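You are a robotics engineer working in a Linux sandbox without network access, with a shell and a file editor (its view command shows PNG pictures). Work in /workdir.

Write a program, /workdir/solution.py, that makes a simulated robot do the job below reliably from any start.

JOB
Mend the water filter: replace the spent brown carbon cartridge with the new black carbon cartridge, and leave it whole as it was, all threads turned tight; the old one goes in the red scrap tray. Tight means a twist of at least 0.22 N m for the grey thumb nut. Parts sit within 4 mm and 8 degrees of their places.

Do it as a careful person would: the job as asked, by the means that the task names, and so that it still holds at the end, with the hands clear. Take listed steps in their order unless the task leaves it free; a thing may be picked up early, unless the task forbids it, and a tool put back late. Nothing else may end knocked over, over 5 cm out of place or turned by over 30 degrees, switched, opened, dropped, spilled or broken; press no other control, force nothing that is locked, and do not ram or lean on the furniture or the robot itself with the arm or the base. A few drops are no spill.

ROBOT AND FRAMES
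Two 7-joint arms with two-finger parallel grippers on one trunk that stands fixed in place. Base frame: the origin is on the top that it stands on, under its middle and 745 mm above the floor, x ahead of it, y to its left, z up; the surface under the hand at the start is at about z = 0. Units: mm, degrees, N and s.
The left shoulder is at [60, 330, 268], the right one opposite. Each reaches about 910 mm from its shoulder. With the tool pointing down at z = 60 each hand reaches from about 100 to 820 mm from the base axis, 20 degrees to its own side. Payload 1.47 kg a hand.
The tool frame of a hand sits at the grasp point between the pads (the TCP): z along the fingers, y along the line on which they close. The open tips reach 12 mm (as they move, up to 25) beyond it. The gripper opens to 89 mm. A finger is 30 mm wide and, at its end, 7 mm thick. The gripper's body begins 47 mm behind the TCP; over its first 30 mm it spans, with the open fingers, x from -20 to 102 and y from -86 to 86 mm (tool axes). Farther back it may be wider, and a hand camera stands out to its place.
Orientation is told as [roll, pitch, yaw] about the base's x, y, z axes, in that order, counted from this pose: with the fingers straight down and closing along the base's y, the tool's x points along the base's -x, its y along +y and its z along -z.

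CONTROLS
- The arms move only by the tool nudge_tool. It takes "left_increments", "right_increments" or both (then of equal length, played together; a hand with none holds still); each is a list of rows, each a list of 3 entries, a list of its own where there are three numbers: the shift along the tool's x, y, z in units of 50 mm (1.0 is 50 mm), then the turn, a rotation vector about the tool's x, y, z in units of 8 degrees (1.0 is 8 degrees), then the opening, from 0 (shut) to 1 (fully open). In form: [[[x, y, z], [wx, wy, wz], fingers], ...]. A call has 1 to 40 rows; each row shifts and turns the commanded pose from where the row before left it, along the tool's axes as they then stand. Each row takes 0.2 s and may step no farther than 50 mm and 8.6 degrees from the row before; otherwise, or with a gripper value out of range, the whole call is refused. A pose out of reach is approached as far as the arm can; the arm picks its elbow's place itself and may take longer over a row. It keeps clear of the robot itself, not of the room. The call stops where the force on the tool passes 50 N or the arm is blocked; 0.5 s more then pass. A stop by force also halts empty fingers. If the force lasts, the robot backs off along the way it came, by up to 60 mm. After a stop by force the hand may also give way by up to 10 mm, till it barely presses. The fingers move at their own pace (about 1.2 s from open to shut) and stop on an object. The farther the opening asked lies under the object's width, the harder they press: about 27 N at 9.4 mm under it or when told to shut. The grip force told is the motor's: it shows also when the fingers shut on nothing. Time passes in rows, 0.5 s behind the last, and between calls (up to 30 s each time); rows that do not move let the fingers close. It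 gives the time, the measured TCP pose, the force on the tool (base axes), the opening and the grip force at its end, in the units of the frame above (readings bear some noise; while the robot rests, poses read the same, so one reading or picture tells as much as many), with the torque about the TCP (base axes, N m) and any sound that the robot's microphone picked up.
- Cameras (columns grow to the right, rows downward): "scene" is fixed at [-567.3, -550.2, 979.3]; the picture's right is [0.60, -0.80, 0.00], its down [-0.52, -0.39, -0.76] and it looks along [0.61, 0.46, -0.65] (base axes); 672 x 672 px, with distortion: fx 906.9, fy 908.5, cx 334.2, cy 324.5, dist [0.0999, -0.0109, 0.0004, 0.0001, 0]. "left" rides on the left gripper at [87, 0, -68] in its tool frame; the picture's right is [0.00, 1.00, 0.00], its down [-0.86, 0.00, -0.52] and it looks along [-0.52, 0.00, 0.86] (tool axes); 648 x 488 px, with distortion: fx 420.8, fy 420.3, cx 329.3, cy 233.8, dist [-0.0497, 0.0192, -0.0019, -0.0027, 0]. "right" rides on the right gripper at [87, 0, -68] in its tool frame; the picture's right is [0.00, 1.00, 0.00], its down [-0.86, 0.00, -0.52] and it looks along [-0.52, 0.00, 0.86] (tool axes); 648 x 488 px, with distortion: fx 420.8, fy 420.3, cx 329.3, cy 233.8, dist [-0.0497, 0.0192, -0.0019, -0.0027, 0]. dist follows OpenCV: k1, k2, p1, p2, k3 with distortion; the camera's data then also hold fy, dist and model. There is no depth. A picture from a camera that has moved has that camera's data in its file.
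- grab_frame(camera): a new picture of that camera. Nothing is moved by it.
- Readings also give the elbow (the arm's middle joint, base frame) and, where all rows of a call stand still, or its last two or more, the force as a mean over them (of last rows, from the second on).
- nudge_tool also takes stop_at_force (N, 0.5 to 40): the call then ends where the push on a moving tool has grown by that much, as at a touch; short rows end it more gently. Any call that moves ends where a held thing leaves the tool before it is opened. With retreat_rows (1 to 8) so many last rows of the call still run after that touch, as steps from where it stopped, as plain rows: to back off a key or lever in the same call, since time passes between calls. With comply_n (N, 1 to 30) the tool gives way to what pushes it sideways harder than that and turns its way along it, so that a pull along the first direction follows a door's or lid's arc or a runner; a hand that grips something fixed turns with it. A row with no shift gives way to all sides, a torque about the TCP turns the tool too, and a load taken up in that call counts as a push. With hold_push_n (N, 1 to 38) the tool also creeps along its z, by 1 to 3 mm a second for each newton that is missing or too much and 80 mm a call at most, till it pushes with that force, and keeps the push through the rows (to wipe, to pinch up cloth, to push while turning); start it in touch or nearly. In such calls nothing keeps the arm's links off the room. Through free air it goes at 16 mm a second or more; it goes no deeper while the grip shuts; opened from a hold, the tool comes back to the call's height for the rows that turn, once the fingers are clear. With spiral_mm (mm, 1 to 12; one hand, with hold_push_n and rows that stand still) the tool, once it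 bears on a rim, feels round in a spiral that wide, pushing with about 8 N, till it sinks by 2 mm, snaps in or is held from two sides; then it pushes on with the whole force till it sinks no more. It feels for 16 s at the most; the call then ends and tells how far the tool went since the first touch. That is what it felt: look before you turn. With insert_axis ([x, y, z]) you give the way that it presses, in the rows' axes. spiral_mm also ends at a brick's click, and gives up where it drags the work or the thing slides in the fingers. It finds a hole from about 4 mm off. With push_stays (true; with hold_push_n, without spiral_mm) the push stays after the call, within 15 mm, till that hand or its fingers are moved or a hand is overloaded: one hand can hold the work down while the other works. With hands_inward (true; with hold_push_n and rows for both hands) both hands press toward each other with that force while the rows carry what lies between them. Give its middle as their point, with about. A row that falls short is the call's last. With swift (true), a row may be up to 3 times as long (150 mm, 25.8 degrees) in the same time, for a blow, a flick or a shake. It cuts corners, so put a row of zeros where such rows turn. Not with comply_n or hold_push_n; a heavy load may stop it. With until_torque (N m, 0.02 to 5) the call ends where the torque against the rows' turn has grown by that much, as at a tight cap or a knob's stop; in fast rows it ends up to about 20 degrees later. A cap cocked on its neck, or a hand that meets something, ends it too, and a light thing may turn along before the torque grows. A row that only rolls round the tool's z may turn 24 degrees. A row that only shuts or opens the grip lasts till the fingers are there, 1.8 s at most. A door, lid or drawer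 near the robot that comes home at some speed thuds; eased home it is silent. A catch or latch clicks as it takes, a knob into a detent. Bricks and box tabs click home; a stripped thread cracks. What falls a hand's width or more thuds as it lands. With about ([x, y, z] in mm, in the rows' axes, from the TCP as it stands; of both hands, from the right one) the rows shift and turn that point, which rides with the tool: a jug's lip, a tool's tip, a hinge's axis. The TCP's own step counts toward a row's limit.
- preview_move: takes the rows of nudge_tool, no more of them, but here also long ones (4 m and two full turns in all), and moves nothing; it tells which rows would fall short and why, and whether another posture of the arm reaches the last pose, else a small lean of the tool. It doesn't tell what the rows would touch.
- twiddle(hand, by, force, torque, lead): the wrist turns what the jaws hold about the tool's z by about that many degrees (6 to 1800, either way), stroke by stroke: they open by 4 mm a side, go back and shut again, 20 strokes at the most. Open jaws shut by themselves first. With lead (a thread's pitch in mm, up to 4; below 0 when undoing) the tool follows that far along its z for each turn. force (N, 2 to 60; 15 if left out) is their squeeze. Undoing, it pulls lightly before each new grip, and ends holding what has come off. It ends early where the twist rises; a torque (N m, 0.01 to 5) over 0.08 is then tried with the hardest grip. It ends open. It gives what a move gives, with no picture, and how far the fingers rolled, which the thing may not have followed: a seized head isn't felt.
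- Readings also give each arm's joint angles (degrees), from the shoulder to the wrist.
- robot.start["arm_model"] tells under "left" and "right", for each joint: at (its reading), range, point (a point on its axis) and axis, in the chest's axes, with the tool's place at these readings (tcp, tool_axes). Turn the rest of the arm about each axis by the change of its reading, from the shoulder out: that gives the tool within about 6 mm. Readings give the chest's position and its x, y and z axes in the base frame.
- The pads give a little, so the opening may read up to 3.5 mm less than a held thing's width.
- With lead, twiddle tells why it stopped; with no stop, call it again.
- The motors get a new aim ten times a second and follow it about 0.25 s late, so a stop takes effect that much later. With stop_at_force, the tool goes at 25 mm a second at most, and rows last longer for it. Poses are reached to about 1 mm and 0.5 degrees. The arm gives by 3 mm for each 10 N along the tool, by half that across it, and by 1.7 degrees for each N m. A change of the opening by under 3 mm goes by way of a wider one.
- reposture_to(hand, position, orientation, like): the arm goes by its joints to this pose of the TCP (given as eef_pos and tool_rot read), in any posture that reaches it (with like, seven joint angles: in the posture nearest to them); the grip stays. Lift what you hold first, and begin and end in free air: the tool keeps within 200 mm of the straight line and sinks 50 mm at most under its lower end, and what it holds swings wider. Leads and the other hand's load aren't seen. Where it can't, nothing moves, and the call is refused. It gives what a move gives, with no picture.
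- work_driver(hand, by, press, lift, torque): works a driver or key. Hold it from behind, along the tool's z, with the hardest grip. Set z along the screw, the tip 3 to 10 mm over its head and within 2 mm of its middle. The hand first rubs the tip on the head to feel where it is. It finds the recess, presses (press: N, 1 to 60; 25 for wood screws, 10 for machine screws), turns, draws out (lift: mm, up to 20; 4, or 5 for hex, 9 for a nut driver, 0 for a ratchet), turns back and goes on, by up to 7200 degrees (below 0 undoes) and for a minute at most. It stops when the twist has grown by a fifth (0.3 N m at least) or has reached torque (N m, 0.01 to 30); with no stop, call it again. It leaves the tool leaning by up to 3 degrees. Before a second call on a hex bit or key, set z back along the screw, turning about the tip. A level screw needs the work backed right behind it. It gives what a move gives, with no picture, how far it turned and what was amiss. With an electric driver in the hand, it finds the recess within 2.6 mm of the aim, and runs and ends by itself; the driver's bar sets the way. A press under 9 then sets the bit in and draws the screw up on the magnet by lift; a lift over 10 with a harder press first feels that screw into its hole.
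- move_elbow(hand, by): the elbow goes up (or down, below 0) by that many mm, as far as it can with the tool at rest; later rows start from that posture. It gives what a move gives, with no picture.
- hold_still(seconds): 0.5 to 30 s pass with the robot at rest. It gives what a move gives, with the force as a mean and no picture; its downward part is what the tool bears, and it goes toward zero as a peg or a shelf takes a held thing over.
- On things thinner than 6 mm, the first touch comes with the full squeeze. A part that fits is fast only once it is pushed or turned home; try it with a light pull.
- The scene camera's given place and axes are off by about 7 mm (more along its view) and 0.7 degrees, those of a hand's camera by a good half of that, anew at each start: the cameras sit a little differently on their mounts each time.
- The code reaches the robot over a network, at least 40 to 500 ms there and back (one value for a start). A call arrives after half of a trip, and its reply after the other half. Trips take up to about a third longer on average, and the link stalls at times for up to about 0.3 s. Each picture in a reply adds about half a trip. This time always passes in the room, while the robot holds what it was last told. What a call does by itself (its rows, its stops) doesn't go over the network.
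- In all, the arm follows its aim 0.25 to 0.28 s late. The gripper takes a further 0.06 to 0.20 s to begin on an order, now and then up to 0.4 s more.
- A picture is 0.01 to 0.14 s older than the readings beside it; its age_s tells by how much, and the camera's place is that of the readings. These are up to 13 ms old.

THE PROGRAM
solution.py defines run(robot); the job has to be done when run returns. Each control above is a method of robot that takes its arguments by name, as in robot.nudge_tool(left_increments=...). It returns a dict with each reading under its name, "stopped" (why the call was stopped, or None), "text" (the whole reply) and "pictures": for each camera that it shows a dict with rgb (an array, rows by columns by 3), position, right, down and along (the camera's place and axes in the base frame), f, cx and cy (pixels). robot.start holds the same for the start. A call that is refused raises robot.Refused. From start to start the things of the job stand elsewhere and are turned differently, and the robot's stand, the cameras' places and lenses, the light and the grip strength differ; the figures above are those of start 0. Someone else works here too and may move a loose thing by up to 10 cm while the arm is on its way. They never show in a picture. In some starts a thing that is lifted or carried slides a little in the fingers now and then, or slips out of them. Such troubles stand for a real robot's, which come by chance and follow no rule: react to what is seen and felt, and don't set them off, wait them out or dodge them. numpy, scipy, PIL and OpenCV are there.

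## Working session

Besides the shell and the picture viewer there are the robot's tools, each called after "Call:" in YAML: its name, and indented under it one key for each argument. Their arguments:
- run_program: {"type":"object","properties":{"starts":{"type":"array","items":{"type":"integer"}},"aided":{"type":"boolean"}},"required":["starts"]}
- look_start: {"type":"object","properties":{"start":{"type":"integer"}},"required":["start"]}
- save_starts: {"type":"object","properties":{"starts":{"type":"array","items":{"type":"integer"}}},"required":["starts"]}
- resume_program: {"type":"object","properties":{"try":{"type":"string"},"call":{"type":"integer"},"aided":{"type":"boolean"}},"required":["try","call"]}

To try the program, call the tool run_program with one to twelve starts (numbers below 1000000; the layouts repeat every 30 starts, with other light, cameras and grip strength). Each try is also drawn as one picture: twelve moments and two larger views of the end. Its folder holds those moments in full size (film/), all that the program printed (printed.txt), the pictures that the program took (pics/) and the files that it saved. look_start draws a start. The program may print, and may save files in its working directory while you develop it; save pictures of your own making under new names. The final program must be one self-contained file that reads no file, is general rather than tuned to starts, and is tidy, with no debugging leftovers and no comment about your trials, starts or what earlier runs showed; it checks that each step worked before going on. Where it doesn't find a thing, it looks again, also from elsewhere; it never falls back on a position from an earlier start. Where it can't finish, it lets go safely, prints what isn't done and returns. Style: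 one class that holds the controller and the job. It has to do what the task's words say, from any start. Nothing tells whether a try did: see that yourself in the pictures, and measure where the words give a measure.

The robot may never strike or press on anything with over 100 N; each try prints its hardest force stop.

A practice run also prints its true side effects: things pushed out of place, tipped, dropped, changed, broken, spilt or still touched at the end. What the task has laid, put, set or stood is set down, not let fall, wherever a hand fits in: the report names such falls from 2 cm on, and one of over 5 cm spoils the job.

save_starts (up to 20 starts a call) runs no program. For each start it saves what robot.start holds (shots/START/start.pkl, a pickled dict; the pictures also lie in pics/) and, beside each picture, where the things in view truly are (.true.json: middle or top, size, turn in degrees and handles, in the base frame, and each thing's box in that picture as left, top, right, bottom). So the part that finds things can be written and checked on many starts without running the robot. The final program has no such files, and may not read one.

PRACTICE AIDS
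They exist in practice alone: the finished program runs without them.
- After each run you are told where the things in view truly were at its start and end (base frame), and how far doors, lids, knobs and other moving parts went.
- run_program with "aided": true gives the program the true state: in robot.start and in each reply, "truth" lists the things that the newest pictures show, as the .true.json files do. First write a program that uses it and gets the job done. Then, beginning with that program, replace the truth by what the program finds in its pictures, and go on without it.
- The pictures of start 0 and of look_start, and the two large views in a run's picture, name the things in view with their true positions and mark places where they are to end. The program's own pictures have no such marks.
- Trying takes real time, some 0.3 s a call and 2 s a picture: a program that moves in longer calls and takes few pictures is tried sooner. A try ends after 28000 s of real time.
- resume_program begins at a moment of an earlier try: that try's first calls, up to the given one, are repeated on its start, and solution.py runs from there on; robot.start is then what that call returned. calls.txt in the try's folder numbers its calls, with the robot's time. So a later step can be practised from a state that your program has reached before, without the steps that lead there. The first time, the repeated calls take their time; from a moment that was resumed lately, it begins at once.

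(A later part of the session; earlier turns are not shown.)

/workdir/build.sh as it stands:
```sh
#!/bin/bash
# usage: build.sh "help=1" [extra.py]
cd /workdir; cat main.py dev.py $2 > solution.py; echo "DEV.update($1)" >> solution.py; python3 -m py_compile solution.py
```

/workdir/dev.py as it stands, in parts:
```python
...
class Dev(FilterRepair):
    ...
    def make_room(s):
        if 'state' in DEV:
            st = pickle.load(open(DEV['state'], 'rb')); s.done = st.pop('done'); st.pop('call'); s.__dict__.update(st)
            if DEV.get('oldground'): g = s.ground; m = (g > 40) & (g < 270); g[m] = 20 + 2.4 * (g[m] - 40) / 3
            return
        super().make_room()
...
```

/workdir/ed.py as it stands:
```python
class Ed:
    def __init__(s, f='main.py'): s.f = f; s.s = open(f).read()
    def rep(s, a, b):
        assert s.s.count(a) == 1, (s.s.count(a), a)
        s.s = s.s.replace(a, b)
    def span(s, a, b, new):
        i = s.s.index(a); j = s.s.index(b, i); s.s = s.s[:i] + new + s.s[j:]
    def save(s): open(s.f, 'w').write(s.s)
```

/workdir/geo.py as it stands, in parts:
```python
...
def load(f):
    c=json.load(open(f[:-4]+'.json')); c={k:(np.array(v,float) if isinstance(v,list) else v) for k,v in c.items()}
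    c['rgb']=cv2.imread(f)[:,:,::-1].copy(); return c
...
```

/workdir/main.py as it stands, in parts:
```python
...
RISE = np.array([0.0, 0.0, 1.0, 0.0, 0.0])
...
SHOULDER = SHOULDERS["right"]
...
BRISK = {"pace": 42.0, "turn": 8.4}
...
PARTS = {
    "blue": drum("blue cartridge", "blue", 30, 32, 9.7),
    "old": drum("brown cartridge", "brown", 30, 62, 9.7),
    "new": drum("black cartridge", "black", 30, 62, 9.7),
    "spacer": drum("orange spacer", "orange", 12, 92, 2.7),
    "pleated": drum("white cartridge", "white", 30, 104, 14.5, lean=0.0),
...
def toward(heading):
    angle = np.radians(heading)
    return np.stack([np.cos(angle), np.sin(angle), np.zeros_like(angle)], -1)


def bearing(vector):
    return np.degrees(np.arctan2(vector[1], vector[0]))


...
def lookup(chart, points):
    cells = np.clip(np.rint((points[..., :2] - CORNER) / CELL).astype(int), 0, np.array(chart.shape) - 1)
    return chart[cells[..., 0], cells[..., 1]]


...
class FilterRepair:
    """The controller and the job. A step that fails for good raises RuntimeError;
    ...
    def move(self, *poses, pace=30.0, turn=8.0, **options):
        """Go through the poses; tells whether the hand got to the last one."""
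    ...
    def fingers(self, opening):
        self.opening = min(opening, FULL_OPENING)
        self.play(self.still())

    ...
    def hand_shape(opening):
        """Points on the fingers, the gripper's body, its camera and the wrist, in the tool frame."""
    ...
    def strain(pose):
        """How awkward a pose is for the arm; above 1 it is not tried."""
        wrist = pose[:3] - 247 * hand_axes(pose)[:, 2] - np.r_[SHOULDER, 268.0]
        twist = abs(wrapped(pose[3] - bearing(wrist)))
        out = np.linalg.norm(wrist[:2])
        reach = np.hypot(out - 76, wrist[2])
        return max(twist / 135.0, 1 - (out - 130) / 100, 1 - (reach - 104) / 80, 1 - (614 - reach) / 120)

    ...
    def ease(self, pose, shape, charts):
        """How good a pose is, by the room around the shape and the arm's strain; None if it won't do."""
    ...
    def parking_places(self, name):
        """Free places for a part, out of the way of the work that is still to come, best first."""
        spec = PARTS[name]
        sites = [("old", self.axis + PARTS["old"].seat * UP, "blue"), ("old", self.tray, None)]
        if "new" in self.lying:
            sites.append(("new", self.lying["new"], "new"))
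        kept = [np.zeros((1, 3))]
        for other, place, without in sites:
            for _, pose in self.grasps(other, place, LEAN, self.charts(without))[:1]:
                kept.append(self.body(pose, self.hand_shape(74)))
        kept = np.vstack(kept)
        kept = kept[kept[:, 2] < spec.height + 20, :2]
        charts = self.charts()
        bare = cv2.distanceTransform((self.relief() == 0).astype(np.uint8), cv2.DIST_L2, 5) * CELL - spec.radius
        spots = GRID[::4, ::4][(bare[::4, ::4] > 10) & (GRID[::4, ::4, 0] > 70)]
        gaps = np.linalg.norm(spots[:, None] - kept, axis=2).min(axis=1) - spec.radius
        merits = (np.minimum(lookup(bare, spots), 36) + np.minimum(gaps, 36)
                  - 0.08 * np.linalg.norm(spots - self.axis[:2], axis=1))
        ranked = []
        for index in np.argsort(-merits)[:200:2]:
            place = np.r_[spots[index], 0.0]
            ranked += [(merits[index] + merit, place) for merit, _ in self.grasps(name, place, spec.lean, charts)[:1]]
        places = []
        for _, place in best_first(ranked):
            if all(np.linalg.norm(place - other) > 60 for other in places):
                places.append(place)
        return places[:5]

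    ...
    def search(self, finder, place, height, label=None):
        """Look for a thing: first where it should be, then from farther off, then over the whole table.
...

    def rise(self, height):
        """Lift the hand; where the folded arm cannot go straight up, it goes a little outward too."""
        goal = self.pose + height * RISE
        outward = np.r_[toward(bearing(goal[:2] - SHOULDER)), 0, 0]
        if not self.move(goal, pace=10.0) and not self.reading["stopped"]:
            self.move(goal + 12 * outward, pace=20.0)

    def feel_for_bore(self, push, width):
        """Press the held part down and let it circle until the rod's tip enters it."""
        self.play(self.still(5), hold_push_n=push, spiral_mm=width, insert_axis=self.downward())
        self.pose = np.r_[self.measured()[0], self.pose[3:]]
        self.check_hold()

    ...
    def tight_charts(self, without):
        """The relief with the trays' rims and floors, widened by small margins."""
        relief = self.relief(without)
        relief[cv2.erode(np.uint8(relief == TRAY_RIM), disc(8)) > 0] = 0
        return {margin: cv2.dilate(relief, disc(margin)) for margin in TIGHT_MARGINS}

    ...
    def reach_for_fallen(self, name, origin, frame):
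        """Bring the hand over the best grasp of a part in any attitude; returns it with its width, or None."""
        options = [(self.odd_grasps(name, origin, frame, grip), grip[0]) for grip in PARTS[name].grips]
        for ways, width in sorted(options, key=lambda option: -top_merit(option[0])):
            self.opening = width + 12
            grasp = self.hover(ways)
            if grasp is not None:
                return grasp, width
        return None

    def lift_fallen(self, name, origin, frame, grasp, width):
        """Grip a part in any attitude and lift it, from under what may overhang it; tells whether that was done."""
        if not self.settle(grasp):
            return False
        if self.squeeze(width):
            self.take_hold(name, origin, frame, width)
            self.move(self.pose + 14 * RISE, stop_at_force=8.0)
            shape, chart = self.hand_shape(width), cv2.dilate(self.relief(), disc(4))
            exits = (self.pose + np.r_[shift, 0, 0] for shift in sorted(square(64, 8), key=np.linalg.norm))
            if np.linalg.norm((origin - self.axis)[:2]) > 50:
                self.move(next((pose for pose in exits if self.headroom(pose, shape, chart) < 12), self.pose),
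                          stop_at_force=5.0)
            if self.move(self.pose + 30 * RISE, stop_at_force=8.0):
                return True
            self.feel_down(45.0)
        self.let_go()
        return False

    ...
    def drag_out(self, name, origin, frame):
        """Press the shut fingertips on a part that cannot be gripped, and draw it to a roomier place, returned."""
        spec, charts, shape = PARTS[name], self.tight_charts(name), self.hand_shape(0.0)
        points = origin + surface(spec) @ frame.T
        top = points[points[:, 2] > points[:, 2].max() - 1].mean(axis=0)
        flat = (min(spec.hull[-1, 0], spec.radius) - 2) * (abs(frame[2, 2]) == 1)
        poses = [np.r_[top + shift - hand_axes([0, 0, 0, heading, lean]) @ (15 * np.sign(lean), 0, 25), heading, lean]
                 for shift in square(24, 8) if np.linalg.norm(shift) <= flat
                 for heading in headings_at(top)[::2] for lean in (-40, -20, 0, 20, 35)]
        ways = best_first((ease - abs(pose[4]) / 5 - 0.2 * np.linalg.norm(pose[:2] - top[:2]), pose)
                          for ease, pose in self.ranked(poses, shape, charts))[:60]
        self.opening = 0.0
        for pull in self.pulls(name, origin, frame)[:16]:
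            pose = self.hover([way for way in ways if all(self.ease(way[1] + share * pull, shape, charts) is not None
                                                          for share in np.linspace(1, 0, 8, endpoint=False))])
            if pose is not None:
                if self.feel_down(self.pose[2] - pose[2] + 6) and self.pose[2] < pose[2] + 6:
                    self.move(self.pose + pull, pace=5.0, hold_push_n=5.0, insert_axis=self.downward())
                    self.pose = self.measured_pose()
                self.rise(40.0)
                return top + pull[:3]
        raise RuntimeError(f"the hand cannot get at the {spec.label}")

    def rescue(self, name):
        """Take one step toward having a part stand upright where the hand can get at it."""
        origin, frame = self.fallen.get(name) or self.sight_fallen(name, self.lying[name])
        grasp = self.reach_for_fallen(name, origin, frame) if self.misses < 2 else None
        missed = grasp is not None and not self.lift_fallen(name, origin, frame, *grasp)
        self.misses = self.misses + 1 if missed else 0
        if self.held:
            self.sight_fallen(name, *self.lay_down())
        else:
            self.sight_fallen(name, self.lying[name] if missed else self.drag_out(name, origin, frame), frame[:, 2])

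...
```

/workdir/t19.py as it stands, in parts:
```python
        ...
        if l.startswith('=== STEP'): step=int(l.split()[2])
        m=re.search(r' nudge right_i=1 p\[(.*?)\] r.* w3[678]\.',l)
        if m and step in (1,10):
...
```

```bash
cd /workdir && cat runs/042_start22/log.txt | grep -vE " photo$|   best 1|preview|     to " | sed -E 's/nudge right_i=//; s/, /,/g' | awk '/^358 /{p=1} p' | cut -c1-215 | head -110
```

```text
358 t=466/93 move_ hand=right by=300.0 p[157.0,-379.4,78.8] r[0,-20,-175] F[0.6,-0.1,0.4] T0.04 w0.0 q[-10,-53,-6,181,-11,72,-12] e487 right hand out of reach,approached as far as the arm can: row 1
360 t=470/95 14 p[229.5,-380.1,294.1] r[0,0,179] F[0.0,-0.5,-0.5] T-0.01 w0.0 q[-9,-63,-4,150,-4,93,-10] e446 
361 t=472/96 1 p[229.6,-380.1,294.0] r[0,0,179] F[0.2,-0.2,0.6] T0.0 w88.9 q[-9,-63,-4,150,-4,93,-10] e446 
362 t=473/96 1 p[229.6,-380.1,294.0] r[0,0,179] F[0.3,0.2,1.0] T0.0 w88.9 q[-9,-63,-4,150,-4,93,-10] e446 
365 t=478/101 10 p[216.4,-335.1,186.6] r[0,0,-151] F[0.3,0.2,0.9] T0.03 w88.9 q[3,-74,-4,171,-4,84,-26] e396 
366 t=479/102 1 p[216.3,-335.1,186.7] r[0,0,-151] F[-0.2,-0.2,0.6] T0.01 w88.9 q[3,-74,-4,171,-4,84,-26] e396 
369 t=483/105 15 p[216.5,-425.2,292.3] r[0,0,149] F[-0.2,-0.2,0.4] T0.0 w88.9 q[-22,-62,-5,150,-4,92,7] e451 
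370 t=484/105 1 p[216.7,-425.1,292.3] r[0,0,149] F[-0.2,1.0,1.3] T0.01 w88.9 q[-22,-62,-5,150,-4,92,7] e451 
   best 2 1.63  (array([ 142.,-380.,   6.]),array([-0.03,-0.  , 1.  ]))
  INSPECT spacer [ 141. -380.    0.] (array([ 142. ,-379.8,   6. ]),0,0) true [142.0,-380.0,6.0] 0 -54.0
373 t=491/112 17 p[182.1,-49.9,247.2] r[0,0,156] F[-0.3,0.6,-0.7] T-0.03 w88.9 q[-4,-61,50,140,41,90,49] e441 
374 t=493/113 move_ hand=right by=300.0 p[182.5,-50.3,247.4] r[0,0,156] F[-0.5,-0.5,-0.5] T0.01 w88.9 q[41,-36,21,144,13,71,78] e534 right hand out of reach,approached as far as the arm can: row 1
375 t=494/114 1 p[182.5,-50.2,247.9] r[0,0,156] F[0.3,-0.3,0.5] T0.04 w88.9 q[41,-36,21,144,13,71,78] e535 
  FILTER new [184.1 -52.4   0. ] blue [184. -52.  32.] base [193.0,-45.0,91.0] -52.0
  HOVER 2 None [] [7]
  RESCUE spacer call 377
379 t=498/118 17 p[217.5,-424.0,294.3] r[0,0,149] F[0.4,-0.8,0.2] T0.02 w88.9 q[19,-72,-24,148,-24,101,37] e407 
380 t=499/118 1 p[217.7,-423.8,294.3] r[0,0,149] F[0.6,-0.2,0.4] T-0.01 w88.9 q[19,-72,-24,148,-24,101,37] e407 
383 t=504/123 14 p[220.1,-336.6,185.8] r[0,0,-151] F[0.1,0.6,1.5] T-0.02 w88.9 q[39,-84,-30,169,-30,94,4] e343 
384 t=505/123 1 p[220.1,-336.7,186.2] r[0,0,-151] F[0.5,-0.2,0.7] T-0.01 w88.9 q[39,-84,-30,169,-30,94,4] e343 
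387 t=509/126 15 p[219.2,-426.1,293.4] r[0,0,149] F[0.6,-0.2,0.1] T0.01 w88.9 q[19,-71,-24,148,-24,101,37] e408 
388 t=510/126 1 p[219.3,-426.1,293.4] r[0,0,149] F[-0.2,-0.3,-0.2] T-0.03 w88.9 q[19,-71,-24,148,-24,101,37] e407 
   best 2 1.60  (array([ 142.,-380.,   5.]),array([-0.01, 0.01, 1.  ]))
  INSPECT spacer [ 143. -380.    0.] (array([ 141.5,-379.7,   6. ]),0,0) true [142.0,-380.0,6.0] 0 -54.0
  HOVER 2 None [] [-2]
  HOVER 0 None [] []
  DRAG
  HOVER 9 None [] [3]
401 t=526/149 14 p[143.6,-354.9,352.4] r[0,-35,159] F[0.0,0.3,-0.1] T0.02 w0.2 q[28,-55,-27,134,-2,127,38] e474 
  HOVER 43 [ 143. -356.   41.  -21.   35.] [-10] [4]
402 t=530/151 40 stop_at=4.0 p[142.1,-355.9,301.9] r[0,-35,159] F[0.0,-0.2,0.1] T0.02 w0.2 q[-30,-48,7,144,2,120,-6] e502 right hand out of reach,approached as far as the arm can: row 11 (row 11: the arm would meet 
403 t=531/152 5 p[143.5,-356.0,342.2] r[0,-35,159] F[0.4,-0.4,0.2] T0.01 w0.2 q[-30,-47,6,136,2,126,-6] e510 
405 t=535/154 14 p[216.1,-378.9,252.3] r[0,0,162] F[0.2,0.3,0.8] T0.0 w0.2 q[-27,-69,6,159,6,90,-8] e418 
406 t=537/154 1 p[216.2,-379.0,252.4] r[0,0,162] F[-0.1,0.0,0.5] T-0.02 w88.7 q[-27,-69,6,159,6,90,-8] e418 
407 t=538/155 1 p[216.2,-379.0,252.4] r[0,0,162] F[-0.2,0.0,0.0] T-0.03 w88.7 q[-27,-69,6,159,6,90,-8] e418 
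410 t=544/160 15 p[220.1,-334.7,186.6] r[0,0,-151] F[-0.1,-1.0,1.1] T-0.01 w88.7 q[-8,-74,6,171,5,83,-36] e401 
411 t=544/160 1 p[220.0,-334.6,186.8] r[0,0,-151] F[0.1,-0.3,0.6] T0.02 w88.7 q[-8,-74,6,171,5,83,-36] e401 
414 t=548/163 15 p[217.7,-425.7,294.4] r[0,0,148] F[-1.1,-0.2,0.6] T-0.03 w88.7 q[-36,-62,2,150,2,92,-3] e456 
415 t=549/164 1 p[217.9,-425.6,294.4] r[0,0,149] F[-0.4,0.0,-1.0] T-0.01 w88.7 q[-36,-62,3,150,2,92,-3] e456 
   best 2 1.65  (array([ 142.,-380.,   5.]),array([-0.02, 0.  , 1.  ]))
  INSPECT spacer [ 141. -379.    0.] (array([ 141.7,-379.9,   6. ]),0,0) true [142.0,-380.0,6.0] 0 -54.0
418 t=557/172 17 p[182.8,-51.1,249.8] r[0,0,156] F[-0.2,-0.6,1.2] T0.03 w88.7 q[-16,-74,51,138,49,101,39] e379 
419 t=559/172 move_ hand=right by=300.0 p[182.8,-51.3,249.9] r[0,0,156] F[0.1,-0.1,-0.3] T0.02 w88.7 q[46,-35,16,144,10,71,81] e535 right hand out of reach,approached as far as the arm can: row 1
420 t=559/173 1 p[182.8,-51.4,250.0] r[0,0,156] F[0.2,0.2,0.6] T-0.02 w88.7 q[46,-35,16,144,10,71,81] e536 
  FILTER new [184.2 -52.3   0. ] blue [184. -52.  32.] base [193.0,-45.0,91.0] -52.0
  HOVER 2 None [] [7]
  RESCUE spacer call 422
424 t=564/177 17 p[218.9,-426.4,295.1] r[0,0,149] F[-1.2,0.0,-0.4] T0.01 w88.7 q[23,-73,-26,147,-26,103,40] e402 
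425 t=565/177 1 p[218.9,-426.2,294.9] r[0,0,149] F[-0.3,0.0,-0.5] T0.01 w88.7 q[23,-73,-26,147,-25,103,40] e398 
428 t=571/182 14 p[220.7,-336.3,187.4] r[0,0,-151] F[0.3,-0.4,0.3] T0.01 w88.7 q[42,-85,-32,168,-32,96,7] e335 
429 t=572/183 move_ hand=right by=300.0 p[220.8,-336.2,187.3] r[0,0,-151] F[0.1,-0.2,0.5] T0.01 w88.7 q[7,-73,-7,171,-7,83,-23] e403 right hand out of reach,approached as far as the arm can: row 1
430 t=573/183 1 p[220.7,-336.1,187.5] r[0,0,-151] F[0.4,-1.0,0.2] T0.01 w88.7 q[7,-73,-7,171,-7,83,-23] e400 
433 t=577/186 15 p[220.7,-425.2,294.4] r[0,0,149] F[-0.4,0.2,0.1] T0.03 w88.7 q[-18,-62,-7,150,-6,92,10] e453 
434 t=578/186 1 p[220.7,-425.3,294.5] r[0,0,149] F[0.2,0.1,-0.2] T-0.01 w88.7 q[-17,-62,-7,150,-7,92,10] e454 
   best 2 1.62  (array([ 142.,-380.,   5.]),array([-0.02, 0.  , 1.  ]))
  INSPECT spacer [ 143. -380.    0.] (array([ 141.6,-379.6,   6. ]),0,0) true [142.0,-380.0,6.0] 0 -54.0
  HOVER 2 None [] [-2]
  HOVER 0 None [] []
  DRAG
442 t=592/206 12 p[143.9,-356.5,354.8] r[0,-35,159] F[0.5,-0.2,0.7] T0.01 w0.0 q[-11,-46,-5,134,0,127,8] e508 
  HOVER 10 [ 144. -356.   41.  -21.   35.] [-10] [3]
443 t=595/208 40 stop_at=4.0 p[144.2,-355.5,299.4] r[0,-35,159] F[-0.4,1.1,0.4] T-0.03 w0.0 q[-28,-48,6,144,2,119,-4] e501 right hand out of reach,approached as far as the arm can: row 12 (row 12: the arm would meet
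444 t=597/208 5 p[144.4,-355.2,339.5] r[0,-35,159] F[-0.8,0.1,-0.2] T-0.02 w0.0 q[-28,-47,5,136,2,125,-4] e509 
446 t=600/210 13 p[262.9,-378.2,252.4] r[0,0,166] F[-0.7,-1.1,1.1] T-0.01 w0.0 q[-24,-57,7,155,6,82,-7] e470 
447 t=602/211 1 p[262.9,-378.2,252.3] r[0,0,166] F[-1.0,-0.4,-0.3] T0.03 w88.8 q[-24,-57,7,155,6,82,-7] e470 
448 t=603/211 1 p[262.9,-378.2,252.3] r[0,0,166] F[0.0,0.3,0.7] T-0.02 w88.8 q[-24,-57,7,155,6,82,-7] e470 
451 t=608/216 12 p[219.6,-337.0,187.8] r[0,0,-152] F[0.5,-0.9,0.4] T0.02 w88.8 q[-7,-74,4,171,3,83,-34] e403 
452 t=609/216 1 p[219.4,-336.9,188.1] r[0,0,-152] F[-0.2,0.5,-0.5] T0.03 w88.8 q[-7,-74,4,171,3,83,-34] e400 
455 t=613/219 15 p[219.6,-425.5,295.3] r[0,0,149] F[0.0,-0.3,1.0] T-0.01 w88.8 q[-34,-61,2,150,1,91,-2] e457 
456 t=614/220 1 p[219.7,-425.5,295.3] r[0,0,149] F[-0.3,-0.4,0.4] T0.01 w88.8 q[-34,-61,2,150,1,91,-2] e457 
   best 2 1.65  (array([ 142.,-380.,   5.]),array([-0.02,-0.01, 1.  ]))
  INSPECT spacer [ 141. -379.    0.] (array([ 141.8,-379.7,   6. ]),0,0) true [142.0,-380.0,6.0] 0 -54.0
459 t=621/227 17 p[184.3,-51.7,250.2] r[0,0,156] F[-0.9,0.1,0.5] T0.01 w88.8 q[-15,-72,51,138,48,99,40] e393 
460 t=623/228 move_ hand=right by=300.0 p[183.9,-52.4,249.5] r[0,0,156] F[-0.4,-0.3,-0.3] T0.03 w88.8 q[49,-35,14,144,9,71,82] e537 right hand out of reach,approached as far as the arm can: row 1
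461 t=624/228 1 p[183.9,-51.7,250.5] r[0,0,156] F[-0.6,-0.7,-0.3] T-0.01 w88.8 q[48,-35,14,143,9,71,82] e537 
  FILTER new [184.5 -52.2   0. ] blue [184. -52.  32.] base [193.0,-45.0,91.0] -52.0
  HOVER 2 None [] [7]
  RESCUE spacer call 463
465 t=628/232 17 p[219.0,-425.8,294.8] r[0,0,149] F[0.9,0.0,1.1] T0.01 w88.8 q[25,-74,-26,147,-26,103,42] e394 
466 t=629/233 1 p[219.2,-425.5,294.8] r[0,0,149] F[0.0,-0.1,-0.6] T-0.04 w88.8 q[25,-74,-26,147,-26,103,42] e394 
469 t=634/237 14 p[221.8,-335.0,189.1] r[0,0,-151] F[-0.1,-0.3,-0.3] T-0.01 w88.8 q[44,-86,-32,168,-33,96,9] e333 
470 t=636/238 move_ hand=right by=300.0 p[221.8,-335.5,189.1] r[0,0,-151] F[-0.4,0.4,-0.4] T0.02 w88.8 q[12,-73,-11,170,-10,83,-19] e404 right hand out of reach,approached as far as the arm can: row 1
471 t=636/238 1 p[221.9,-335.5,189.4] r[0,0,-151] F[0.1,0.3,-0.3] T0.03 w88.8 q[12,-74,-11,170,-11,83,-19] e402 
474 t=640/241 15 p[220.4,-426.2,293.6] r[0,0,149] F[0.0,0.4,0.7] T0.01 w88.8 q[-12,-62,-10,150,-9,92,14] e448 
475 t=641/241 1 p[220.6,-426.2,293.6] r[0,0,149] F[-1.0,-0.1,-0.8] T-0.01 w88.8 q[-12,-62,-10,150,-9,92,13] e450 
   best 2 1.63  (array([ 142.,-380.,   5.]),array([-0.02, 0.01, 1.  ]))
  INSPECT spacer [ 142. -380.    0.] (array([ 141.7,-379.7,   6. ]),0,0) true [142.0,-380.0,6.0] 0 -54.0
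  HOVER 2 None [] [-2]
  HOVER 0 None [] []
  DRAG
483 t=655/261 12 p[144.5,-355.4,352.7] r[0,-35,159] F[0.0,0.4,-0.4] T0.0 w0.3 q[-5,-46,-9,134,0,127,12] e504 
  HOVER 10 [ 144. -356.   41.  -21.   35.] [-10] [3]
484 t=659/263 40 stop_at=4.0 p[144.6,-356.7,293.3] r[0,-35,159] F[0.3,0.1,-0.3] T0.0 w0.3 q[-33,-49,9,145,3,118,-8] e501 right hand out of reach,approached as far as the arm can: row 13 (row 13: the arm would meet t
485 t=661/264 5 p[144.7,-357.0,332.7] r[0,-35,159] F[0.1,0.2,-0.3] T0.0 w0.3 q[-33,-47,8,138,2,124,-8] e507 
487 t=664/266 13 p[263.6,-379.1,251.8] r[0,0,166] F[-0.4,0.1,-1.1] T-0.03 w0.3 q[-28,-58,10,155,9,82,-10] e464 
488 t=667/267 1 p[263.6,-379.0,251.7] r[0,0,166] F[-0.2,-0.6,-0.1] T-0.01 w88.5 q[-28,-58,10,155,9,82,-10] e465 
489 t=668/267 1 p[263.6,-379.0,251.7] r[0,0,166] F[0.2,0.7,0.0] T0.0 w88.5 q[-28,-58,10,155,9,82,-10] e465 
492 t=673/272 12 p[222.2,-336.6,187.9] r[0,0,-152] F[0.1,0.3,-0.3] T0.0 w88.5 q[-11,-73,7,170,7,82,-38] e406 
493 t=673/272 1 p[222.1,-336.7,187.9] r[0,0,-152] F[-0.2,0.3,0.4] T-0.01 w88.5 q[-11,-73,7,170,7,82,-38] e402 
496 t=677/275 15 p[218.2,-426.5,294.6] r[0,0,149] F[-0.7,-0.5,0.3] T0.0 w88.5 q[-38,-62,4,150,3,92,-5] e455 
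497 t=678/276 1 p[218.1,-426.5,294.5] r[0,0,149] F[-0.5,0.1,-0.2] T-0.03 w88.5 q[-38,-62,4,150,3,92,-5] e455 
   best 2 1.64  (array([ 142.,-380.,   5.]),array([-0.02,-0.  , 1.  ]))
  INSPECT spacer [ 141. -380.    0.] (array([ 141.7,-379.8,   6. ]),0,0) true [142.0,-380.0,6.0] 0 -54.0
500 t=686/284 17 p[185.4,-52.1,249.2] r[0,0,156] F[0.0,0.1,-0.7] T-0.03 w88.5 q[-18,-76,51,138,51,103,38] e375 
501 t=688/285 move_ hand=right by=300.0 p[185.7,-52.4,249.0] r[0,0,156] F[0.0,-0.1,-0.1] T-0.01 w88.5 q[50,-35,13,144,8,71,82] e536 right hand out of reach,approached as far as the arm can: row 1
502 t=688/285 1 p[185.6,-52.4,249.0] r[0,0,156] F[0.2,-1.0,0.8] T-0.01 w88.5 q[50,-35,13,144,8,70,82] e536 
  FILTER new [184.4 -52.2   0. ] blue [184. -52.  32.] base [193.0,-45.0,91.0] -52.0
  HOVER 2 None [] [7]
  RESCUE spacer call 504
506 t=693/289 17 p[219.7,-427.5,294.7] r[0,0,148] F[-0.1,0.1,-0.3] T0.02 w88.5 q[26,-74,-27,147,-27,104,43] e392 
```

```bash
cd /workdir && cat > selfmap.py <<'E'


import re
def run(robot):
    s = FilterRepair(robot); s.make_room()
    az = -10.0; res = []
    s.move(np.r_[SHOULDER + 330 * toward(np.float64(az))[:2], 380, az, 0], **BRISK)
    for op in (89.0, 0.0):
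        s.fingers(op)
        for z in (40.0, 110.0):
            for lean in (-50, -35, -20, 0, 20, 35):
                for d in (-120, -90, -60, -30, 0, 30, 60, 90, 120) if z == 40 and op else (-90, -30, 0, 60):
                    radii = np.r_[np.arange(330, 240, -30), np.arange(240, 55, -6)]
                    poses = [np.r_[SHOULDER + r * toward(np.float64(az))[:2], z, az + d, lean] for r in radii]
                    first = s.rows([poses[0]], 120, 30); keep = s.pose; s.pose = poses[0]
                    rest = s.rows(poses[1:], 50, 30); s.pose = keep
                    rows = (first + rest)[:40]
                    t = robot.preview_move(right_increments=rows)['text']
                    m = re.search(r'row (\d+):([^;]*);', t)
                    k = int(m[1]) - len(first) if m else None
                    res.append((op, z, lean, d, None if k is None else (radii[k] if k >= 0 else 999), m and m[2], t[:300]))
    pickle.dump(res, open('selfmap.pkl', 'wb'))
E
./build.sh "" selfmap.py
```

```text
(no output)
```

Call:
run_program:
  starts: [22]
  aided: true

```text
start 22: the program ran to its end; ended at 27 s after 133 calls; force stops 0; side effects: none; picture: runs/043_start22/film.png
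truly, at the start (base frame, mm): water filter base middle [193.0, -45.0, 91.0], turned -52.0 degrees; blue mineral cartridge middle [184.0, -52.0, 47.0], turned -52.0 degrees; new black carbon cartridge middle [121.0, -240.0, 15.0], turned 5.0 degrees; orange spacer disc middle [184.0, -52.0, 98.0], turned -52.0 degrees; clear filter housing middle [184.0, -52.0, 94.0], turned -52.0 degrees; grey thumb nut middle [184.0, -52.0, 163.0], turned -52.0 degrees; yellow end cap middle [184.0, -52.0, 180.0], turned -52.0 degrees; spent brown carbon cartridge middle [184.0, -52.0, 77.0], turned -52.0 degrees; purifier scrap top [266.0, 243.0, 4.0], turned -93.0 degrees; water filter leaflet middle [463.0, -29.0, 133.0], turned -94.0 degrees; red scrap tray middle [266.0, 243.0, 6.0], turned -93.0 degrees; green tray middle [263.0, -245.0, 6.0], turned -86.0 degrees
truly, at the end (base frame, mm): water filter base middle [193.0, -45.0, 91.0], turned -52.0 degrees; blue mineral cartridge middle [184.0, -52.0, 47.0], turned -52.0 degrees; new black carbon cartridge middle [121.0, -240.0, 15.0], turned 5.0 degrees; orange spacer disc middle [184.0, -52.0, 98.0], turned -52.0 degrees; white pleated cartridge middle [184.0, -52.0, 119.0], turned -52.0 degrees; clear filter housing middle [184.0, -52.0, 94.0], turned -52.0 degrees; grey thumb nut middle [184.0, -52.0, 163.0], turned -52.0 degrees; yellow end cap middle [184.0, -52.0, 180.0], turned -52.0 degrees; spent brown carbon cartridge middle [184.0, -52.0, 77.0], turned -52.0 degrees; purifier scrap top [266.0, 243.0, 4.0], turned -93.0 degrees; green tray middle [263.0, -245.0, 6.0], turned -86.0 degrees
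```

```bash
cd /workdir && cat > t24.py <<'E'
import pickle,numpy as np
from types import SimpleNamespace
from main import *
res=pickle.load(open('runs/043_start22/selfmap.pkl','rb'))
R=SimpleNamespace(start={'right_eef_pos':[300,0,300],'right_tool_rot':[0,0,0],'right_gripper_width':89})
s=FilterRepair(R); az=-10.
ch=s.tight_charts(None)
cur=None
for op,z,lean,d,r,why,t in res:
    mine=None
    for rr in np.arange(330,55,-3.):
        p=np.r_[SHOULDER+rr*toward(np.float64(az))[:2],z,az+d,lean]
        if s.ease(p,s.hand_shape(op),ch) is None: mine=rr; st=s.strain(p)>1; break
    if (op,z,lean)!=cur: print('\n',op,z,lean,end=' | '); cur=(op,z,lean)
    print('%d:%s%s/%s%s'%(d,r,'' if why is None or 'body' in why else '?', None if mine is None else int(mine),'s' if st else ''),end='  ')
print(); print(set(r[5] for r in res)); print(res[30][6])
E
python3 t24.py
```

```text
 89.0 40.0 -50 | -120:132/330s  -90:150/189s  -60:180/174  -30:240/321  0:270/330s  30:210/315  60:180/171  90:144/189s  120:132/330s  
 89.0 40.0 -35 | -120:132/330s  -90:156/144  -60:192/207  -30:234/291  0:240/321  30:204/288  60:192/201  90:150/144  120:132/330s  
 89.0 40.0 -20 | -120:132/228s  -90:156/159  -60:198?/207  -30:234/252  0:204/264s  30:228?/249  60:198?/210  90:156/159  120:138/228s  
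 89.0 40.0 0 | -120:168?/180  -90:168?/180  -60:168?/180  -30:168?/180  0:168?/180  30:168?/180  60:168?/180  90:168?/180  120:168?/180  
 89.0 40.0 20 | -120:204/210  -90:156/159  -60:138/123  -30:114/102  0:90/96  30:120/105  60:132/120s  90:162/159  120:198/207  
 89.0 40.0 35 | -120:192/201  -90:150/144  -60:132/111  -30:108/87  0:84/330  30:114/330  60:132/111  90:156/144  120:192/207  
 89.0 110.0 -50 | -90:138/189s  -30:270?/321  0:300/330s  60:168/171  
 89.0 110.0 -35 | -90:144/144  -30:270?/291  0:240/321  60:174?/201  
 89.0 110.0 -20 | -90:144/159  -30:210?/252  0:234?/264  60:168?/210  
 89.0 110.0 0 | -90:150/180  -30:126?/180  0:126?/180  60:132/180  
 89.0 110.0 20 | -90:150/159  -30:102/102  0:84/96  60:120/120  
 89.0 110.0 35 | -90:144/144  -30:102/87  0:66/330  60:120/111  
 0.0 40.0 -50 | -90:126/189s  -30:240/321  0:270/330s  60:144/171  
 0.0 40.0 -35 | -90:126/141s  -30:234/291  0:240/321  60:192/201  
 0.0 40.0 -20 | -90:156/159  -30:234/252  0:204/264s  60:198?/210  
 0.0 40.0 0 | -90:168?/180  -30:168?/180  0:168?/180  60:168?/180  
 0.0 40.0 20 | -90:150/159  -30:96/102  0:96/96  60:114/120s  
 0.0 40.0 35 | -90:132/117  -30:102/84  0:102/330  60:102/93  
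 0.0 110.0 -50 | -90:114/189s  -30:270?/321  0:300/330s  60:138/171  
 0.0 110.0 -35 | -90:114/141s  -30:270?/291  0:240/321  60:174?/201  
 0.0 110.0 -20 | -90:120/159  -30:210?/252  0:234?/264  60:168?/210  
 0.0 110.0 0 | -90:126?/180  -30:126?/180  0:126?/180  60:126?/180  
 0.0 110.0 20 | -90:120/159  -30:96/102  0:96/96  60:102/120  
 0.0 110.0 35 | -90:114/117  -30:96/84  0:96/330  60:90/93  
{' joint 2, 4 at its end (1 is at the shoulder)', " the arm would meet the robot's body", ' joint 4 at its end (1 is at the shoulder)'}
right hand would fall short: row 18, 19, 20, 21, 22, 23, 24, 25, 26, 27, 28, 29, 30, 31, 32, 33, 34, 35, 36 (row 18: joint 2, 4 at its end (1 is at the shoulder); short by 4.0 mm and 0.0 degrees; no clear posture reaches the last pose from here)
```

```bash
cd /workdir && cat runs/042_start22/log.txt | grep -vE " photo$|   best 1|preview|     to " | sed -E 's/nudge right_i=//; s/, /,/g' | grep -B16 "LIFT" | cut -c1-260 | tail -40; grep -c "Trying" runs/042_start22/printed.txt; grep Trying runs/042_start22/printed.txt
```

```text
   best 2 1.58  (array([ 155.,-380.,   5.]),array([-0.02, 0.02, 1.  ]))
  INSPECT spacer [ 155. -379.    0.] (array([ 155.4,-379.6,   6. ]),0,0) true [156.0,-379.0,6.0] 0 -54.0
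693 t=986/541 16 p[157.3,-380.7,225.7] r[0,-30,165] F[-0.3,0.7,0.1] T0.01 w67.8 q[-7,-50,-11,155,-7,104,3] e498 
  HOVER 5 [ 157. -380.   28.  -15.   30.] [0] [3]
694 t=987/542 1 p[156.7,-379.2,224.9] r[0,-30,165] F[0.4,-0.9,0.0] T0.01 w67.8 q[-7,-50,-11,155,-7,104,3] e497 
695 t=988/543 1 p[156.9,-380.2,224.8] r[0,-30,165] F[-0.4,-1.1,-0.3] T0.01 w67.8 q[-7,-50,-11,155,-7,104,3] e495 
696 t=996/546 40 stop_at=4.0 p[158.3,-379.6,25.8] r[0,-30,165] F[0.3,-0.6,-0.2] T0.01 w67.8 q[-7,-18,-18,175,-11,53,2] e562 
697 t=997/547 1 p[156.6,-379.9,27.1] r[0,-30,165] F[-0.1,0.1,0.4] T0.03 w67.8 q[-7,-19,-18,175,-12,54,2] e562 
698 t=998/547 1 p[156.7,-380.9,26.8] r[0,-30,165] F[0.1,-1.0,0.7] T-0.04 w67.8 q[-7,-19,-18,175,-12,54,2] e558 
699 t=999/548 1 p[156.6,-380.9,28.0] r[0,-30,165] F[-0.4,0.6,1.2] T0.02 w54.9 q[-7,-19,-18,175,-12,54,2] e562 
700 t=1000/549 1 stop_at=8.0 p[156.1,-380.9,41.3] r[0,-30,165] F[0.8,-0.7,-0.3] T0.01 w54.9 q[-8,-24,-17,175,-12,59,2] e557 
701 t=1001/550 1 stop_at=5.0 p[156.1,-380.9,41.2] r[0,-30,165] F[0.0,1.0,-0.1] T0.02 w54.9 q[-8,-24,-17,175,-12,59,2] e557 
702 t=1002/550 2 stop_at=8.0 p[156.4,-380.8,42.1] r[0,-30,165] F[0.7,-0.6,-0.7] T-0.02 w54.9 q[-8,-24,-17,175,-12,59,2] e557 right hand out of reach,approached as far as the arm can: row 1 (row 1: the arm would meet the robot's body; short by 13.0 mm and 0.0 d
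703 t=1004/552 10 stop_at=4.0 p[155.9,-381.1,27.8] r[0,-30,165] F[0.5,-1.3,0.4] T0.02 w54.9 q[-7,-19,-18,175,-12,54,2] e563 stopped in row 5 (right hand): the force on the tool changed by as much as was asked; the commanded pose now lies on the row's line,as f
704 t=1005/552 1 p[156.0,-381.1,27.8] r[0,-30,165] F[-0.4,-1.2,0.0] T0.03 w73.4 q[-7,-19,-18,175,-12,54,2] e563 
705 t=1006/553 3 p[156.6,-380.2,58.3] r[0,-30,165] F[0.0,-0.4,-0.4] T0.01 w73.4 q[-8,-29,-16,174,-12,64,2] e549 
  LIFT False None
0
```

```bash
cd /workdir && python3 - <<'E'
from ed import Ed
e=Ed('main.py')
e.span('    def rise(self, height):','    def feel_for_bore','''    def rise(self, height, **options):
        """Lift the hand, and tell whether it rose. Where the folded arm cannot go straight up, it goes outward too."""
        goal = self.pose + height * RISE
        outward = np.r_[toward(bearing(goal[:2] - SHOULDER)), 0, 0]
        risen = self.move(goal, pace=10.0, **options)
        return risen or not self.reading["stopped"] and self.move(goal + 15 * outward, pace=25.0, **options)

''')
e.rep('''            if self.move(self.pose + 30 * RISE, stop_at_force=8.0):
''','''            if self.rise(30.0, stop_at_force=8.0):
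''')
e.rep('''            self.opening = width + 12
''','''            self.fingers(width + 12)
''')
e.rep('''        self.opening = 0.0
        for pull''','''        self.fingers(0.0)
        for pull''')
e.rep('self.lying[name] if missed else','origin if missed else')
e.rep('''        merits = (np.minimum(lookup(bare, spots), 36) + np.minimum(gaps, 36)
                  - 0.08 * np.linalg.norm(spots - self.axis[:2], axis=1))
''','''        merits = (np.minimum(lookup(bare, spots), 36) + np.minimum(gaps, 36)
                  + 0.3 * np.minimum(np.linalg.norm(spots - SHOULDER, axis=1), 230)
                  - 0.08 * np.linalg.norm(spots - self.axis[:2], axis=1))
''')
e.save()
E
awk 'length>120' main.py; cat > t25.py <<'E'
# where the parts get parked, for the states of many layouts
import pickle,sys,glob,numpy as np,importlib
from types import SimpleNamespace
M=importlib.import_module(sys.argv[1]); 
R=SimpleNamespace(start={'right_eef_pos':[300,0,300],'right_tool_rot':[0,0,0],'right_gripper_width':89})
seen={}
for f in sorted(glob.glob('runs/0[1-4]*/state0.pkl')):
    seen[int(f.split('start')[1].split('/')[0])%30]=f
out={}
for k,f in sorted(seen.items()):
    st=pickle.load(open(f,'rb')); s=M.FilterRepair(R); s.__dict__.update(st); s.fallen={}
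    s.seats={n:p.seat for n,p in M.PARTS.items()}
    line=[]
    for name in M.COVERS:
        s.stack.remove(name); pl=s.parking_places(name)
        s.lying[name]=pl[0]; line.append('%s(%d,%d|%d)'%(name[:3],*pl[0][:2],np.linalg.norm(pl[0][:2]-M.SHOULDER)))
    print(k,f.split('/')[1],'new',s.lying['new'][:2].round().astype(int),' '.join(line),flush=True)
    out[k]={q:getattr(s,q) for q in ('lying','axis','ground','spout','tray')}
pickle.dump(out,open('park_%s.pkl'%sys.argv[1],'wb'))
E
(python3 t25.py main_v7 > o1.txt 2>&1 &); python3 t25.py main > o2.txt 2>&1; sleep 5; cut -d' ' -f1,3- o1.txt; echo;  cut -d' ' -f1,3- o2.txt
```

```text
0 new [ 102 -220] cap(248,56|429) nut(136,120|456) hou(392,-280|335) ple(296,-8|399) spa(232,-152|247)
1 new [ 232 -242] cap(264,72|450) nut(72,120|450) hou(72,-120|210) ple(360,-296|301) spa(264,-376|209)
2 new [ 283 -329] cap(264,8|394) nut(184,56|405) hou(104,104|436) ple(424,-408|372) spa(72,-152|178)
3 new [ 99 -97] cap(88,136|466) nut(280,-104|315) hou(296,8|412) ple(392,-216|351) spa(136,-232|124)
4 new [ 163 -239] cap(184,88|436) nut(88,104|434) hou(88,-104|227) ple(392,-296|333) spa(232,-392|182)
5 new [ 283 -292] cap(264,104|479) nut(88,120|450) hou(232,-104|284) ple(312,24|434) spa(88,-168|164)
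6 new [ 205 -311] cap(232,8|379) nut(312,-24|396) hou(120,104|438) ple(88,-120|211) spa(216,-440|190)
7 new [ 166 -193] cap(168,56|400) nut(296,-8|399) hou(328,-88|361) ple(88,104|434) spa(72,-168|162)
8 new [ 298 -238] cap(152,120|459) nut(72,136|466) hou(88,-120|211) ple(280,-88|327) spa(360,-344|300)
9 new [210 -78] cap(72,168|498) nut(328,-232|285) hou(72,-104|226) ple(408,-248|357) spa(232,-344|172)
10 new [ 164 -137] cap(200,136|486) nut(264,72|450) hou(88,168|498) ple(296,-8|399) spa(184,-296|128)
11 new [ 201 -285] cap(200,-24|336) nut(280,-104|315) hou(280,8|403) ple(136,72|409) spa(200,-440|178)
12 new [  33 -160] cap(264,88|465) nut(168,104|447) hou(72,104|434) ple(360,-232|315) spa(344,-360|285)
13 new [  25 -197] cap(344,-168|326) nut(72,136|466) hou(296,-24|386) ple(312,-280|256) spa(168,-264|126)
14 new [  80 -227] cap(152,136|474) nut(264,-120|292) hou(72,104|434) ple(424,-280|367) spa(168,-168|194)
15 new [ 258 -310] cap(296,40|438) nut(136,88|424) hou(72,-104|226) ple(360,-392|306) spa(72,152|482)
16 new [ 110 -174] cap(280,40|430) nut(168,72|416) hou(72,136|466) ple(392,-328|332) spa(184,-344|124)
17 new [  49 -217] cap(200,72|425) nut(120,104|438) hou(360,-312|300) ple(72,168|498) spa(216,-392|167)
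18 new [  49 -196] cap(152,104|443) nut(88,136|466) hou(376,-232|330) ple(280,-104|315) spa(216,-344|156)
19 new [ 121 -193] cap(72,120|450) nut(296,-104|326) hou(408,-296|349) ple(296,56|452) spa(200,-376|147)
20 new [ 283 -228] cap(296,56|452) nut(152,88|428) hou(88,-104|227) ple(72,120|450) spa(184,-360|127)
21 new [ 207 -244] cap(264,56|436) nut(168,88|431) hou(72,104|434) ple(360,-312|300) spa(88,-184|148)
22 new [ 121 -239] cap(264,40|422) nut(168,72|416) hou(72,104|434) ple(344,8|441) spa(216,-376|162)
23 new [  23 -151] cap(104,120|452) nut(136,184|519) hou(424,-216|381) ple(312,-296|254) spa(168,-264|126)
24 new [  28 -142] cap(200,-8|351) nut(216,56|416) hou(376,-344|316) ple(136,40|377) spa(216,-440|190)
25 new [ 197 -196] cap(168,-72|279) nut(216,-24|343) hou(72,104|434) ple(328,-408|279) spa(200,-440|178)
26 new [  28 -198] cap(104,152|484) nut(344,-184|319) hou(440,-200|401) ple(200,136|486) spa(200,-328|140)
27 new [ 289 -206] cap(264,88|465) nut(168,88|431) hou(72,-104|226) ple(72,120|450) spa(200,-360|143)
28 new [ 213 -219] cap(216,72|431) nut(104,104|436) hou(296,40|438) ple(328,-328|268) spa(72,-168|162)
29 new [ 129 -217] cap(248,24|400) nut(136,72|409) hou(408,-376|351) ple(296,280|654) spa(72,152|482)

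0 new [ 102 -220] cap(136,120|456) nut(248,56|429) hou(392,-296|333) ple(280,-56|351) spa(72,168|498)
1 new [ 232 -242] cap(264,72|450) nut(104,104|436) hou(376,-312|316) ple(88,-104|227) spa(184,72|420)
2 new [ 283 -329] cap(232,24|393) nut(152,72|412) hou(312,-40|384) ple(72,152|482) spa(392,-440|349)
3 new [ 99 -97] cap(88,136|466) nut(280,-104|315) hou(296,8|412) ple(392,-216|351) spa(280,-360|222)
4 new [ 163 -239] cap(168,88|431) nut(88,120|450) hou(88,-104|227) ple(392,-296|333) spa(296,-408|248)
5 new [ 283 -292] cap(264,104|479) nut(88,120|450) hou(232,-104|284) ple(312,24|434) spa(408,-376|351)
6 new [ 205 -311] cap(312,-24|396) nut(216,8|372) hou(120,88|422) ple(376,-392|322) spa(104,-152|183)
7 new [ 166 -193] cap(168,56|400) nut(296,8|412) hou(328,-88|361) ple(72,120|450) spa(344,-376|287)
8 new [ 298 -238] cap(152,120|459) nut(72,136|466) hou(72,-104|226) ple(280,-88|327) spa(392,-328|332)
9 new [210 -78] cap(72,168|498) nut(344,-232|300) hou(72,-104|226) ple(312,-312|252) spa(424,-200|386)
10 new [ 164 -137] cap(200,136|486) nut(264,72|450) hou(88,168|498) ple(312,-24|396) spa(296,-312|236)
11 new [ 201 -285] cap(200,-24|336) nut(280,-104|315) hou(280,8|403) ple(136,72|409) spa(344,-408|294)
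12 new [  33 -160] cap(264,88|465) nut(168,104|447) hou(72,104|434) ple(360,-232|315) spa(360,-360|301)
13 new [  25 -197] cap(344,-168|326) nut(72,136|466) hou(296,-24|386) ple(328,-264|276) spa(440,-360|381)
14 new [  80 -227] cap(152,136|474) nut(264,-120|292) hou(72,104|434) ple(424,-248|373) spa(312,-392|259)
15 new [ 258 -310] cap(152,88|428) nut(88,136|466) hou(72,-104|226) ple(280,40|430) spa(440,-248|388)
16 new [ 110 -174] cap(280,40|430) nut(168,72|416) hou(72,136|466) ple(296,-360|237) spa(440,-376|382)
17 new [  49 -217] cap(216,72|431) nut(104,104|436) hou(360,-280|304) ple(248,-136|270) spa(72,184|514)
18 new [  49 -196] cap(136,104|440) nut(72,152|482) hou(376,-232|330) ple(136,-120|223) spa(200,104|456)
19 new [ 121 -193] cap(104,104|436) nut(296,-104|326) hou(408,-296|349) ple(296,56|452) spa(264,-408|218)
20 new [ 283 -228] cap(312,40|447) nut(136,88|424) hou(88,-104|227) ple(408,-344|348) spa(264,296|658)
21 new [ 207 -244] cap(232,72|437) nut(152,104|443) hou(72,152|482) ple(344,-328|284) spa(312,40|447)
22 new [ 121 -239] cap(184,72|420) nut(280,40|430) hou(104,104|436) ple(360,-360|301) spa(216,120|476)
23 new [  23 -151] cap(104,120|452) nut(136,184|519) hou(424,-216|381) ple(296,-312|236) spa(104,-88|245)
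24 new [  28 -142] cap(200,-8|351) nut(184,56|405) hou(376,-344|316) ple(264,40|422) spa(216,-440|190)
25 new [ 197 -196] cap(152,-88|258) nut(200,-40|322) hou(72,104|434) ple(328,-408|279) spa(136,-8|330)
26 new [  28 -198] cap(104,152|484) nut(360,-184|333) hou(344,-296|286) ple(200,136|486) spa(456,-152|434)
27 new [ 289 -206] cap(264,88|465) nut(168,88|431) hou(72,-104|226) ple(72,120|450) spa(312,-360|253)
28 new [ 213 -219] cap(216,72|431) nut(312,56|460) hou(136,104|440) ple(344,-296|286) spa(88,-168|164)
29 new [ 129 -217] cap(248,24|400) nut(136,72|409) hou(408,-376|351) ple(280,280|648) spa(72,136|466)
```

```bash
cd /workdir && ls && wc -l main.py solution.py && cat build.sh && ls runs | tail -20
```

```text
__pycache__
a.txt
a1.txt
a2.txt
allscenes.png
any.png
any1.png
any2.png
anyp.py
b.txt
build.sh
cal.pkl
chk.sh
dd.py
dev.py
drop.py
ed.py
elb.py
ev.py
exp
fault.py
fault2.py
fk.py
flip.png
geo.py
holds.py
land.py
landed.png
lg.sh
look.py
main.py
main_v1.py
main_v2.py
main_v3.py
main_v4.py
main_v5.py
main_v6.py
main_v7.py
mont.py
o1.txt
o2.txt
park_main.pkl
park_main_v7.pkl
pics
plan.py
pv.py
rs.sh
rs2.sh
runs
selfmap.py
shots
shove.py
solution.py
start0
surv.py
surv2.py
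surv3.py
surv4.py
surv5.py
surv6.py
swv.py
t.png
t1.py
t10.py
t11.py
t12.py
t13.py
t14.py
t15.py
t16.py
t17.py
t18.py
t19.py
t2.py
t20.py
t21.py
t22.py
t23.py
t24.py
t25.py
t3.py
t4.py
t5.py
t6.py
t7.py
t8.py
t9.py
truth_all.txt
view
wood.pkl
x_pocket.py
  1657 main.py
  1824 solution.py
  3481 total
#!/bin/bash
# usage: build.sh "help=1" [extra.py]
cd /workdir; cat main.py dev.py $2 > solution.py; echo "DEV.update($1)" >> solution.py; python3 -m py_compile solution.py
037_start8
038_start1
038_start13
038_start22
038_start8
038_start9
039_start1
039_start13
039_start22
039_start8
039_start9
040_start1
040_start13
040_start22
040_start4
040_start8
040_start9
041_start4
042_start22
043_start22
```

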